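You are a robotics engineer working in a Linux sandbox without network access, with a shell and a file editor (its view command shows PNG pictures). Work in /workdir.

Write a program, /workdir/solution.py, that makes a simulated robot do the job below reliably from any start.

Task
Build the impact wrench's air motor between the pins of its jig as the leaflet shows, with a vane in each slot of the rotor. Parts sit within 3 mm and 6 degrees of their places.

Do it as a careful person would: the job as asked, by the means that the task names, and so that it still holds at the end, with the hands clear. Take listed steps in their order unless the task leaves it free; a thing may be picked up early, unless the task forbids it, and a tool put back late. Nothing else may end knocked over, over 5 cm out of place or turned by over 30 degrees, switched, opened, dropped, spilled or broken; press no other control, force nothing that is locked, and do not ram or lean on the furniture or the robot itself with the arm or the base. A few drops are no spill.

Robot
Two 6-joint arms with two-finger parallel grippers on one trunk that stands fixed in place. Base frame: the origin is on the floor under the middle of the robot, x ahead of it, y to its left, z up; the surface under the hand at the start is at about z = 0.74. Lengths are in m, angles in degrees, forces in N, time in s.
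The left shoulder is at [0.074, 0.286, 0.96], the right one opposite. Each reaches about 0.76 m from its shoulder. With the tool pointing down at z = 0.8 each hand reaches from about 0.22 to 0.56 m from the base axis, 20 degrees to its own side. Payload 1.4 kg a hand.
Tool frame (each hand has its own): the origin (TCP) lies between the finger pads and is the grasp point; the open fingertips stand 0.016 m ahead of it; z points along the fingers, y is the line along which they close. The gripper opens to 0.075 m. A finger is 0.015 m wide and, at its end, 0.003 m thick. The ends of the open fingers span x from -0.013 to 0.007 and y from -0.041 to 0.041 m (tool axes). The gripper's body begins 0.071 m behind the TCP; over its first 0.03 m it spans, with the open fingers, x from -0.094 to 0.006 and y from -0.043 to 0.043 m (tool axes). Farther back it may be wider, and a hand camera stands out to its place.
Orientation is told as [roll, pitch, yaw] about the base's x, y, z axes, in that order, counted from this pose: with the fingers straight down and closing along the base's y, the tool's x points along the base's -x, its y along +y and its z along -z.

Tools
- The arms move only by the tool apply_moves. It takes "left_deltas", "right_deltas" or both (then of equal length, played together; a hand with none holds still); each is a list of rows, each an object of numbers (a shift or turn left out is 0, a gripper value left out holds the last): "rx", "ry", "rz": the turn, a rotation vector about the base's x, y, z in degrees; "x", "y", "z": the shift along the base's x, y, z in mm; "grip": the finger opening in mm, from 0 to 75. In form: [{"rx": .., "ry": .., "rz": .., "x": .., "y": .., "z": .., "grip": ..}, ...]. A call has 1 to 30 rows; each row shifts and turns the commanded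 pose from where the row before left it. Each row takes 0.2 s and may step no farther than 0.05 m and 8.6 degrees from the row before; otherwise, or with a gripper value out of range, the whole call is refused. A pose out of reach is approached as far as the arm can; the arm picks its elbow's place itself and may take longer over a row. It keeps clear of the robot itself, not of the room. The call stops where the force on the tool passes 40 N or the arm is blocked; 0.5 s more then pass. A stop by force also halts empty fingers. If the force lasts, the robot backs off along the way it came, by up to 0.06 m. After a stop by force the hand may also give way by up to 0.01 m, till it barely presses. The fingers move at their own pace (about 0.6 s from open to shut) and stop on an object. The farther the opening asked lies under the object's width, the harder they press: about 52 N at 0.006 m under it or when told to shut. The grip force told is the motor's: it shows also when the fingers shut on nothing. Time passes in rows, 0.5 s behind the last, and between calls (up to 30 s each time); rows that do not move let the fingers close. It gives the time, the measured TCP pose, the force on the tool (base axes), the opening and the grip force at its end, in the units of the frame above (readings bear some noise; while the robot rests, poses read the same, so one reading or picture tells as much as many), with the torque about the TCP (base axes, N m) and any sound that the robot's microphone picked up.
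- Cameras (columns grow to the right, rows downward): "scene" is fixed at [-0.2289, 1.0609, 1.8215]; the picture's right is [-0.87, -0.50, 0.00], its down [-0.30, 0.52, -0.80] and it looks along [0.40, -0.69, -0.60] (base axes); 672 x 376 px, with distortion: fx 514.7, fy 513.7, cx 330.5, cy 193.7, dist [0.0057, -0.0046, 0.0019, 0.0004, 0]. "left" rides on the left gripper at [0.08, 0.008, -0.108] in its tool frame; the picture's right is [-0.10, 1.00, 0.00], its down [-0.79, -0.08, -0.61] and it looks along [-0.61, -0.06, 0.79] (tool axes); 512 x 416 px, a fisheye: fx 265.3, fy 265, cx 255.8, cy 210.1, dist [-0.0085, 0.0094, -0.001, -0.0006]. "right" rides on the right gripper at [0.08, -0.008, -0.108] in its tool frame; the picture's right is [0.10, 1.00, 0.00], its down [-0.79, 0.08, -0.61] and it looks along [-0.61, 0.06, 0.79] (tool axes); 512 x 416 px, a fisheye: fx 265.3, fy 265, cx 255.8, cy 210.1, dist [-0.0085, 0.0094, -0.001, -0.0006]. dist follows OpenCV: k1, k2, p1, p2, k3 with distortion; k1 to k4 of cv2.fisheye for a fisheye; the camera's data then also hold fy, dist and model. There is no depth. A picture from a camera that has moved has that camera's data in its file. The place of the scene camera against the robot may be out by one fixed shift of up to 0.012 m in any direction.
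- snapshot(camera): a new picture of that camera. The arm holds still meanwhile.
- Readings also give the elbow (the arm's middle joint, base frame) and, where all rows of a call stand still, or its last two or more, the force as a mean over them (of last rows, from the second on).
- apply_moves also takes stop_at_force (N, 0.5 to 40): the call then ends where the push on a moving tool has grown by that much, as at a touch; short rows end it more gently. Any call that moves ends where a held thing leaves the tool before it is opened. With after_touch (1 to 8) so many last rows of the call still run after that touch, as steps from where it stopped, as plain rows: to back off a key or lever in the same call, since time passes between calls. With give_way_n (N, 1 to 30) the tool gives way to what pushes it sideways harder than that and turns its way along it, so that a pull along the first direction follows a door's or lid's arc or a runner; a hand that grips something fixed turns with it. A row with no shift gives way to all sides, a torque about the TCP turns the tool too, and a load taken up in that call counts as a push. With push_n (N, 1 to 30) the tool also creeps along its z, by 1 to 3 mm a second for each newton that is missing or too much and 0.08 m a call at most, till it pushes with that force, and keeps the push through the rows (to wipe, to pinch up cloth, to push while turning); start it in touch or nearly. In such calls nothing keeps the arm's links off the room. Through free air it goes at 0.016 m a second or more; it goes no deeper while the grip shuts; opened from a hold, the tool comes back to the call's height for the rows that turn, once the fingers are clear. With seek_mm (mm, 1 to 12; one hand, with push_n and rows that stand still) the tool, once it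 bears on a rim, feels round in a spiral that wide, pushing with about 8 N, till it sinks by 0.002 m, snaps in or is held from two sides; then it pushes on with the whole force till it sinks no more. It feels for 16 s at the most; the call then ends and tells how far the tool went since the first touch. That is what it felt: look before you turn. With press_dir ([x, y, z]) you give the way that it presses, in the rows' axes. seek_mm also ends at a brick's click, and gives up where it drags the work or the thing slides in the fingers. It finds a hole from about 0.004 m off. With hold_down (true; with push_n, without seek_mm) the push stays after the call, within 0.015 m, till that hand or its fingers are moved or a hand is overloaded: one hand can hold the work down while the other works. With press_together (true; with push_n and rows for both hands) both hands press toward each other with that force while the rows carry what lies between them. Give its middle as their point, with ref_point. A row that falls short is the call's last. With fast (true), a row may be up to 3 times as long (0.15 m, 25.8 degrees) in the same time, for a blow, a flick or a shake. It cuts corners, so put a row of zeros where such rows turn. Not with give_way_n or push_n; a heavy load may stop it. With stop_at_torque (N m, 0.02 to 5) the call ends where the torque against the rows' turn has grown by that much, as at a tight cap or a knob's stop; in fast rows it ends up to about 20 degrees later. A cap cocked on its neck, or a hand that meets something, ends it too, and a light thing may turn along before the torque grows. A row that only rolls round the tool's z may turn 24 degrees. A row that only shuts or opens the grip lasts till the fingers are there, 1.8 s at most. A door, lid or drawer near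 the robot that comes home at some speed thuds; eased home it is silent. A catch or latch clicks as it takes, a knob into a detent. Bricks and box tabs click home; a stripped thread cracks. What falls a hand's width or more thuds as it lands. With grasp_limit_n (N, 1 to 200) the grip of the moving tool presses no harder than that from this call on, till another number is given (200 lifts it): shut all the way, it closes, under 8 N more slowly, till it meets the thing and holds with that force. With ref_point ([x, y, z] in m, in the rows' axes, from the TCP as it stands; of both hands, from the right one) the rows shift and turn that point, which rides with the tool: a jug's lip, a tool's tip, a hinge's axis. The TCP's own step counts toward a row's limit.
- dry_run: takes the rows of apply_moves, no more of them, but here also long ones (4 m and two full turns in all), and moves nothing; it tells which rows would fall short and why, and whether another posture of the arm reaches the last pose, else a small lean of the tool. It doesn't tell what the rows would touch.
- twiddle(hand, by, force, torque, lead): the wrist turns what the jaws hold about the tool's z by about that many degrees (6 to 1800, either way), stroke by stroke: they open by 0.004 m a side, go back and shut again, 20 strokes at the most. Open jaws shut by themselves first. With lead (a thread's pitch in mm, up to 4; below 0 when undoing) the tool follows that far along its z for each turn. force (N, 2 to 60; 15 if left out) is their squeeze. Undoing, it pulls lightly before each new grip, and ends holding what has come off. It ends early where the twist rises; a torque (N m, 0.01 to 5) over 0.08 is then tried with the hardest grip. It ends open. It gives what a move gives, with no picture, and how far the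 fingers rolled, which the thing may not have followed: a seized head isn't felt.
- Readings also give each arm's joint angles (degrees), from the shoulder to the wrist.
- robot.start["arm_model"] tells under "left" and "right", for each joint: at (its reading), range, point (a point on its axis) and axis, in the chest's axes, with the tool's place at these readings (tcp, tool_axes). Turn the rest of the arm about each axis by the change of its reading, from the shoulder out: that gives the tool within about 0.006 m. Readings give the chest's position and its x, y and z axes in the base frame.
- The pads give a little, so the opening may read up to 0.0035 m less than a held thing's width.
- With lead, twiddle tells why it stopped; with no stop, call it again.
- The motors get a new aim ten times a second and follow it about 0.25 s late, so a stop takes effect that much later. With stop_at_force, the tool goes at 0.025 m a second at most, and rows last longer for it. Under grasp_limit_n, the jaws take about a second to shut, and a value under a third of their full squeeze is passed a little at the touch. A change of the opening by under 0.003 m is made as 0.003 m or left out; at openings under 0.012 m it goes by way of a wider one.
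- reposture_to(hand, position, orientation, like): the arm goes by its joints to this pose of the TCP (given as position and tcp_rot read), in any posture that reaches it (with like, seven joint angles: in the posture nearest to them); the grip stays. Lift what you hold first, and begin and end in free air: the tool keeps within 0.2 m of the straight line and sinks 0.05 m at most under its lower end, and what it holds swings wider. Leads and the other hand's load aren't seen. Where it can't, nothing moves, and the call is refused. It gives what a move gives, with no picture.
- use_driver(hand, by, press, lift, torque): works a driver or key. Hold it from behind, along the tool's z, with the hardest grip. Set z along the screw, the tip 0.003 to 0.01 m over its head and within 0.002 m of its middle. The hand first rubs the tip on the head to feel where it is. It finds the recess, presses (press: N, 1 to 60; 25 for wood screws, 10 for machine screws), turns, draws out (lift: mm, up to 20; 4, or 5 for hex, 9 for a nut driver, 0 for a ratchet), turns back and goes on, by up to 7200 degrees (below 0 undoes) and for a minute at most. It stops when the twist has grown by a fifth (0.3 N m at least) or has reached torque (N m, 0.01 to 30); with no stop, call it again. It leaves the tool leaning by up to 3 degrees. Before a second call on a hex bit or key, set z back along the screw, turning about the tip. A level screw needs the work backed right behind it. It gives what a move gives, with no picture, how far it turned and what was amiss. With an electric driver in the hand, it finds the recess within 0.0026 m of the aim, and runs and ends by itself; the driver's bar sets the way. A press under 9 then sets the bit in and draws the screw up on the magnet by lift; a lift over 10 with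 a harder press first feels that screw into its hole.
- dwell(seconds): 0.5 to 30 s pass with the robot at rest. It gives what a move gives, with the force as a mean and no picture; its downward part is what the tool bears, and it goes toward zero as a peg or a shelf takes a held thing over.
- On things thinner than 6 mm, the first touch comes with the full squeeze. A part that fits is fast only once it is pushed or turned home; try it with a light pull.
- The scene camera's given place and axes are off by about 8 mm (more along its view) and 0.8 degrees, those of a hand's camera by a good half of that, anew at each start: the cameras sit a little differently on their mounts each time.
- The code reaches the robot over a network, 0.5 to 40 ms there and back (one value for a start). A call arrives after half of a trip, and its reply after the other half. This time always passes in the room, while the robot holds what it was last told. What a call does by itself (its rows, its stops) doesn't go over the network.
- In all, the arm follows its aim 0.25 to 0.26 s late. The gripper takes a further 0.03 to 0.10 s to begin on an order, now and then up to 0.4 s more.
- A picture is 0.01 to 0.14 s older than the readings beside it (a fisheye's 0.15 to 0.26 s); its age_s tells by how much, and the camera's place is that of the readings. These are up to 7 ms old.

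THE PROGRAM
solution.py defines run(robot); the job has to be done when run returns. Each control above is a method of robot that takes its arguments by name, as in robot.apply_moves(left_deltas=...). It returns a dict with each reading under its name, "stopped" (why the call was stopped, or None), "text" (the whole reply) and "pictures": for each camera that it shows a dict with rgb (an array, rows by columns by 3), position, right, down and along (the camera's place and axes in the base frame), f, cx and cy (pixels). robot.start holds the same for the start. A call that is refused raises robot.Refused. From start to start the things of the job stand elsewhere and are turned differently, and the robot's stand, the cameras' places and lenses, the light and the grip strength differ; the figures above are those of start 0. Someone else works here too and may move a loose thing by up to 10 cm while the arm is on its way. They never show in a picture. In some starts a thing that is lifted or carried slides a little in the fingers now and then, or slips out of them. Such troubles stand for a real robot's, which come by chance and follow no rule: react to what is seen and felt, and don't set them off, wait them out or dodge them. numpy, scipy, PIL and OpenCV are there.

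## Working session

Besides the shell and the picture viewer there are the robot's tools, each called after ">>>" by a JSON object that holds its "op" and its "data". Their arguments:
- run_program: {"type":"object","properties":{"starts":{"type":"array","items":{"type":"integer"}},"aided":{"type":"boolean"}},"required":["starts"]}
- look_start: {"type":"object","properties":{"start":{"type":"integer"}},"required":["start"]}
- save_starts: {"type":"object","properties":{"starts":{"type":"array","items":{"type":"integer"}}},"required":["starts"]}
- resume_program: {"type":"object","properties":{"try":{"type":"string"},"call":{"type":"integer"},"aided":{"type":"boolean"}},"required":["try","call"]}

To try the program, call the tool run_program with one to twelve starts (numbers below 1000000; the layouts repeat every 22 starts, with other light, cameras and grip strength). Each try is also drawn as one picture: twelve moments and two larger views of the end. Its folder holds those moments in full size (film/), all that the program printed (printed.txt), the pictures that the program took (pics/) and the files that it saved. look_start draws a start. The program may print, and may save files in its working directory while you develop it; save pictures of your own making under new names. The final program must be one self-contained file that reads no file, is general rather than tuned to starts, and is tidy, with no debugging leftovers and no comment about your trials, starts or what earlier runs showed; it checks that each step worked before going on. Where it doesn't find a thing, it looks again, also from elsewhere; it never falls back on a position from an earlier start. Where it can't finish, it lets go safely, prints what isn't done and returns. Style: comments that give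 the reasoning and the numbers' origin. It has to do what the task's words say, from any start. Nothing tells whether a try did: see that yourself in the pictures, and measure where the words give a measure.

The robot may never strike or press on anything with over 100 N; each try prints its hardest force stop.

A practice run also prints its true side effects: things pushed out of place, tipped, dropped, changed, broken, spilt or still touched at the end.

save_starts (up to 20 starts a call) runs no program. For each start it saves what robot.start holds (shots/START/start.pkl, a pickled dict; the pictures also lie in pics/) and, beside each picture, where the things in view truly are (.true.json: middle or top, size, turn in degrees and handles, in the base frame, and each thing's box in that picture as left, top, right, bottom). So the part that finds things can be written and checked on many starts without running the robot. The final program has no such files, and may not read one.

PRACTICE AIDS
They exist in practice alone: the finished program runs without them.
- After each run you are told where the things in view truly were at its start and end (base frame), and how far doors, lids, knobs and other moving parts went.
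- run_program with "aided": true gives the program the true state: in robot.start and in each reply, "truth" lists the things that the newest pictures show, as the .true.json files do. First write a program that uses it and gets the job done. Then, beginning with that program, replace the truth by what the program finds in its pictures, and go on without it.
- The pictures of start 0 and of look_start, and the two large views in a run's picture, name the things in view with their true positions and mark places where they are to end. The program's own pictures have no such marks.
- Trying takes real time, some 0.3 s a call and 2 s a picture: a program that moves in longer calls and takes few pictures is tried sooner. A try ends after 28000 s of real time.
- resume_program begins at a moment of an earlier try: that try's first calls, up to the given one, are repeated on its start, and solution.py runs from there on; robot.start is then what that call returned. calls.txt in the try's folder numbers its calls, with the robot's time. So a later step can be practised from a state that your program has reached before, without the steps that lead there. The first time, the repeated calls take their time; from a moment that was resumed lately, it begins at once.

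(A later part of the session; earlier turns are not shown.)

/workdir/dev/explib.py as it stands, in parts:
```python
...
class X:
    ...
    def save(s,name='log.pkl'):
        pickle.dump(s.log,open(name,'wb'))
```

View /workdir/tmp/chk622.png

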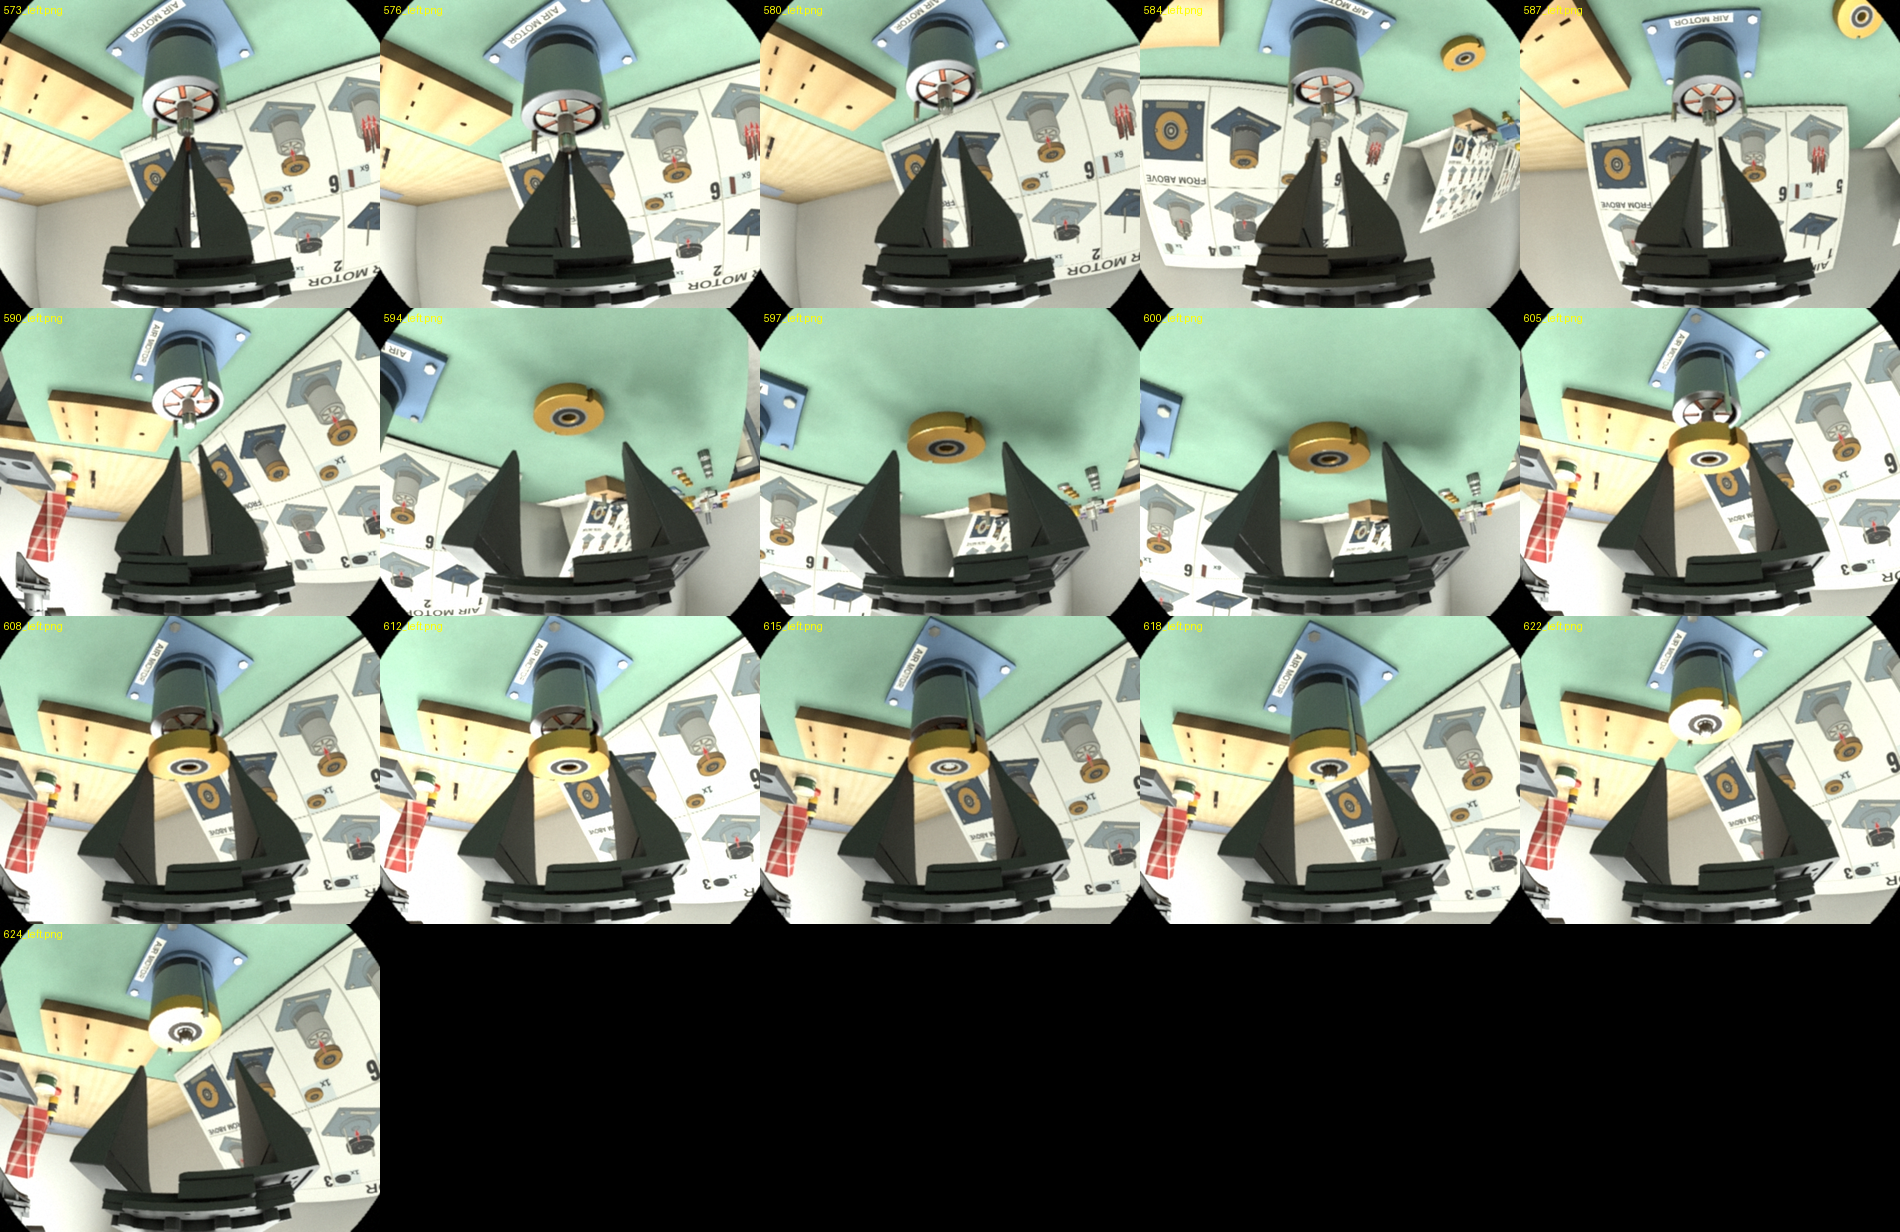

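View /workdir/tmp/chk623.png

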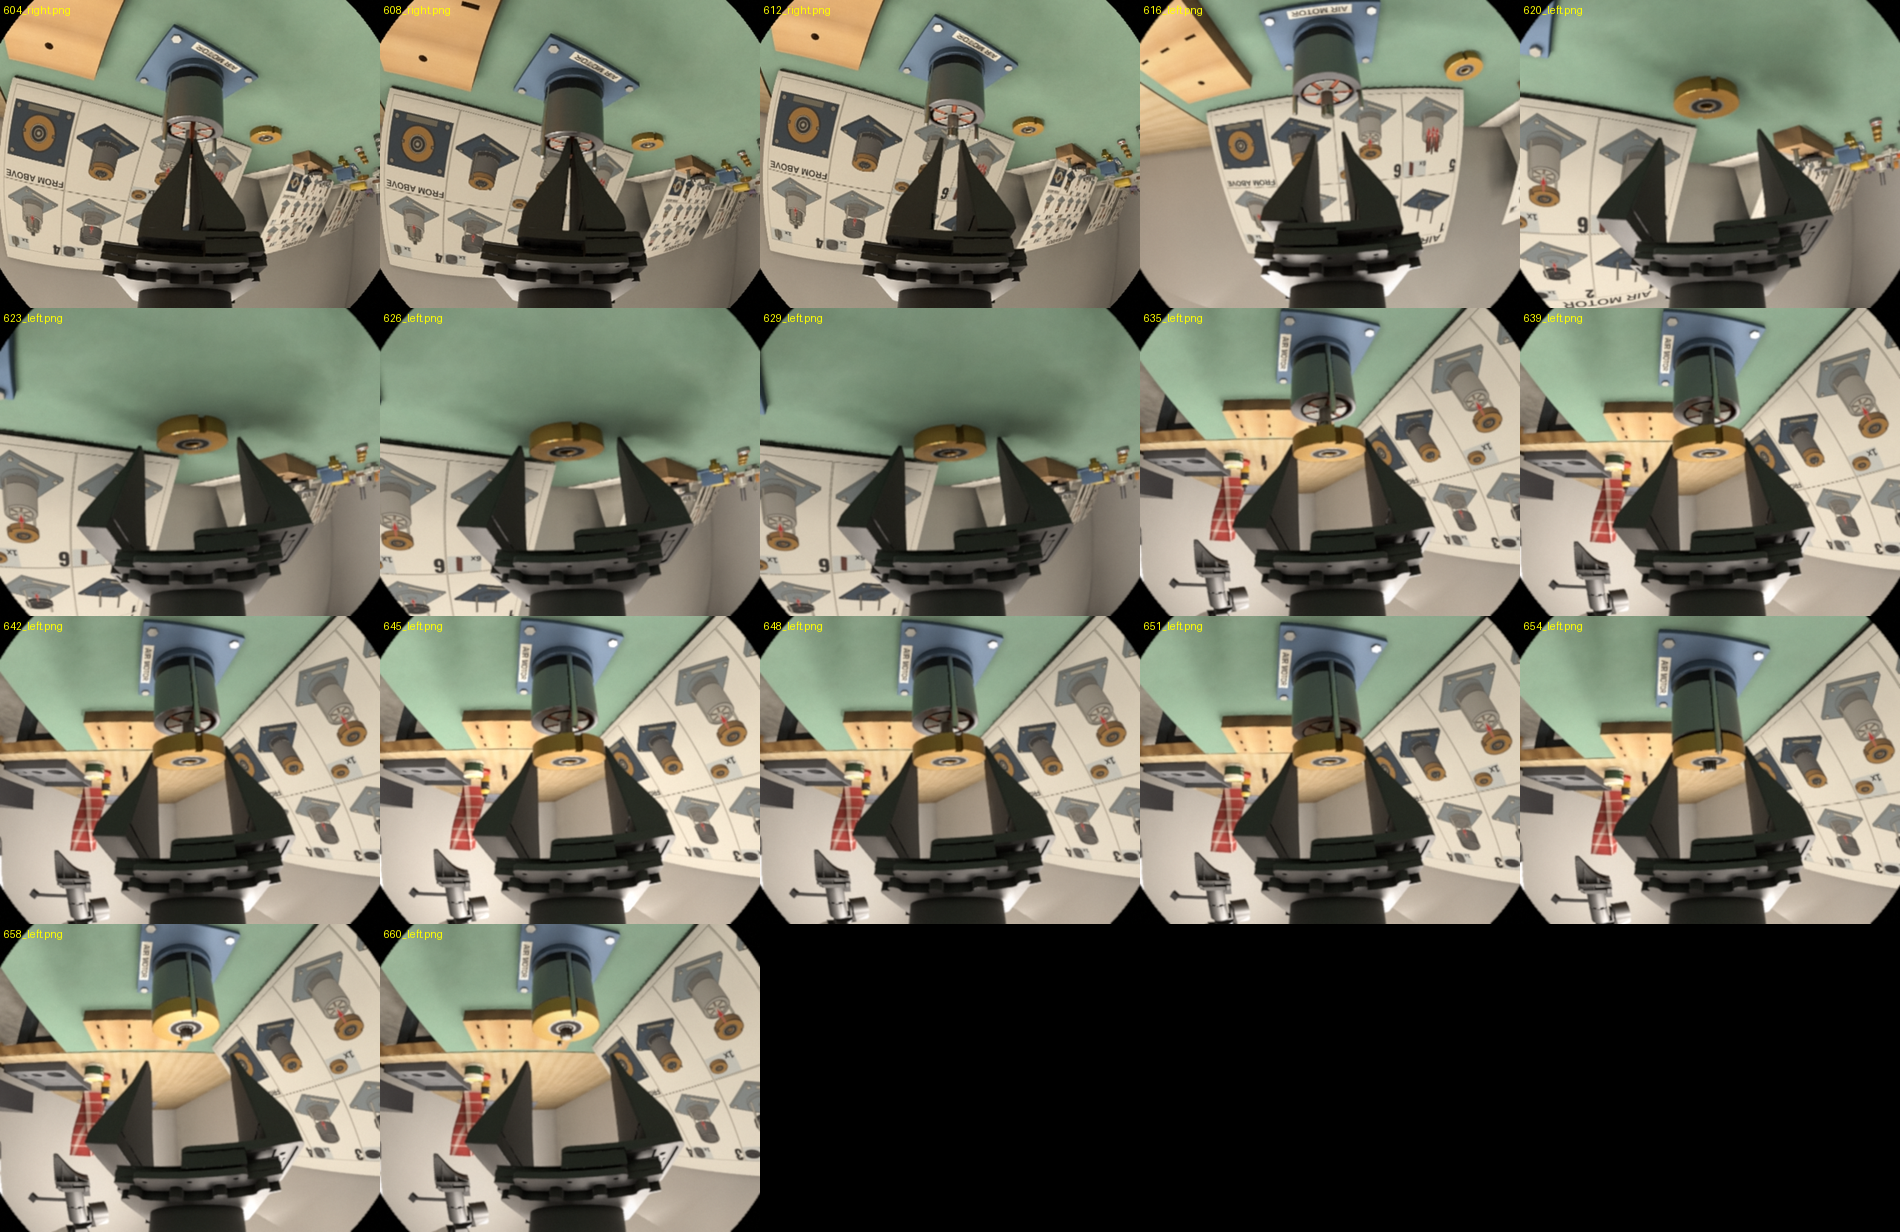

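View /workdir/tmp/chk630.png

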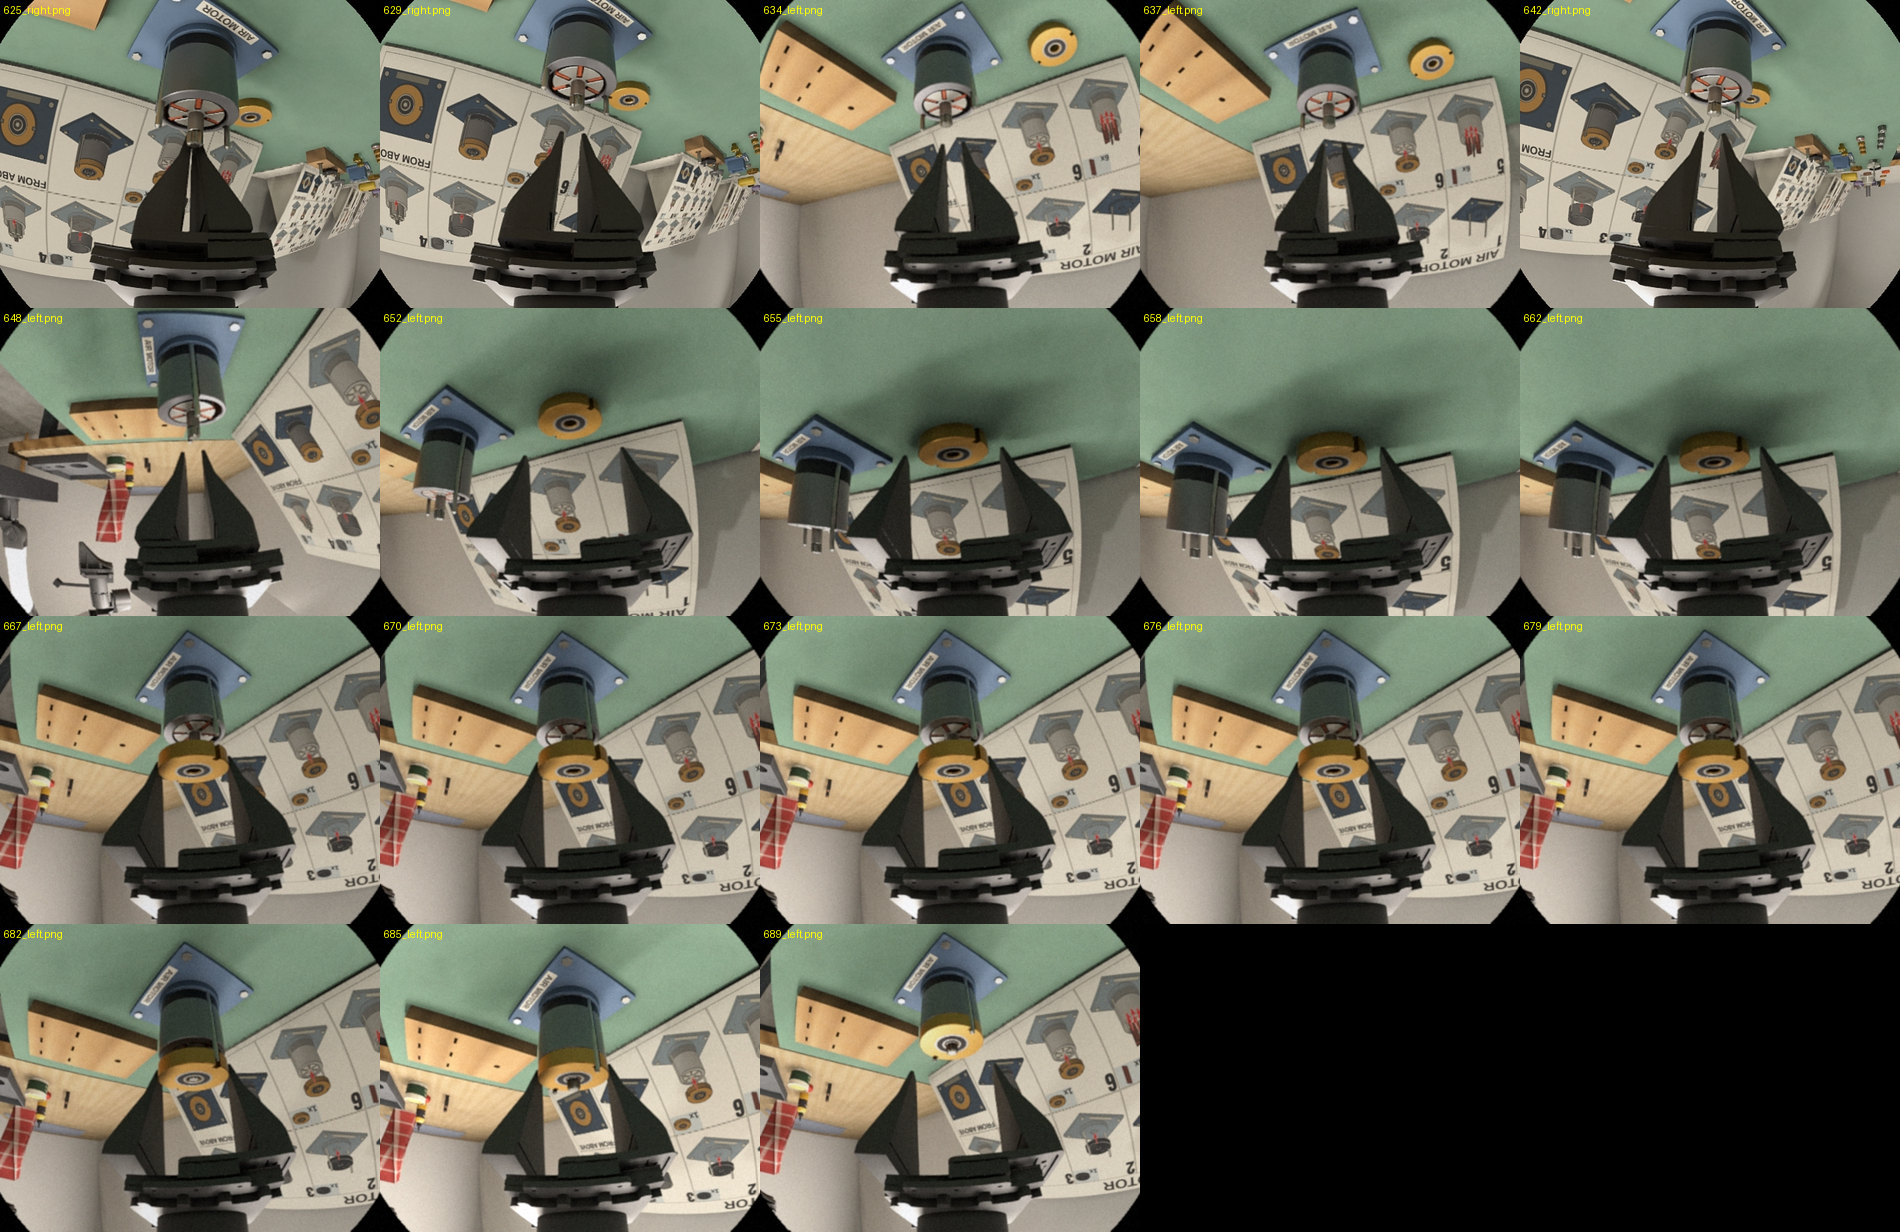

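```bash
cd /workdir && python - <<'E'
from PIL import Image, ImageDraw
k=512/380
L=[(622,'584_left',187,88),(622,'587_left',189,98),(622,'590_left',187,92),(623,'608_right',193,142),(623,'612_right',194,116),(623,'616_left',187,93),(630,'629_right',199,76),(630,'637_left',188,103),(630,'648_left',190,104)]
S=Image.new('RGB',(1200,1200))
for i,(s,n,u,v) in enumerate(L):
    im=Image.open(f'runs/067_start{s}/pics/{n}.png').convert('RGB'); u*=k; v*=k
    t=im.crop((int(u-52),int(v-52),int(u+52),int(v+52))).resize((400,400),Image.LANCZOS)
    ImageDraw.Draw(t).text((4,4),f'{s} {n}',fill='yellow'); S.paste(t,(i%3*400,i//3*400))
S.save('tmp/chk_zoom.png')
E
```

```text
(no output)
```

View /workdir/tmp/chk_zoom.png

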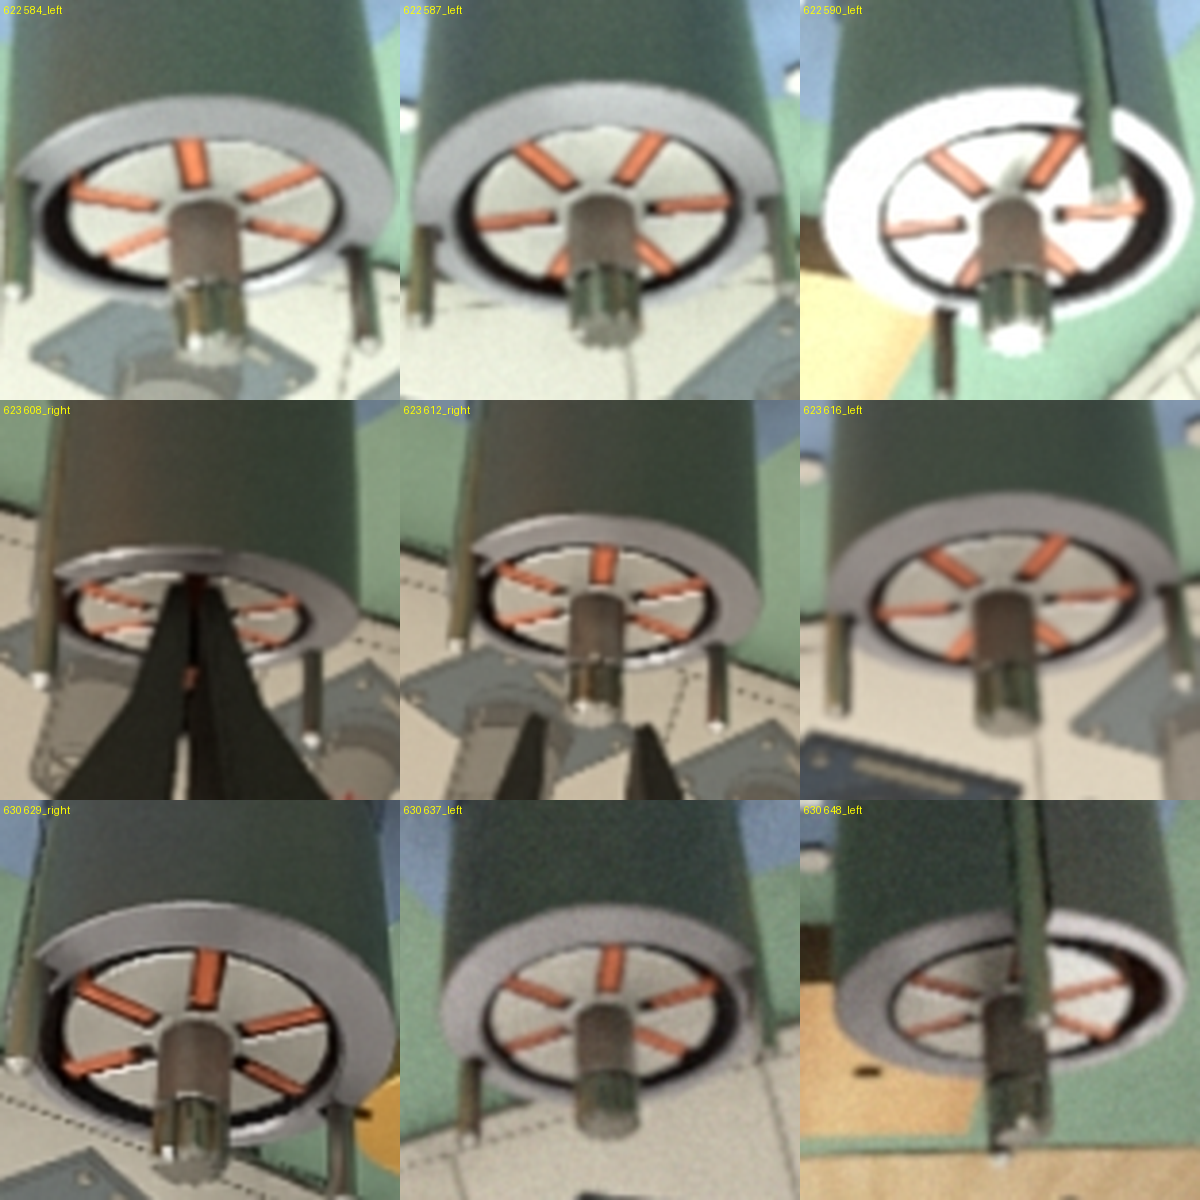

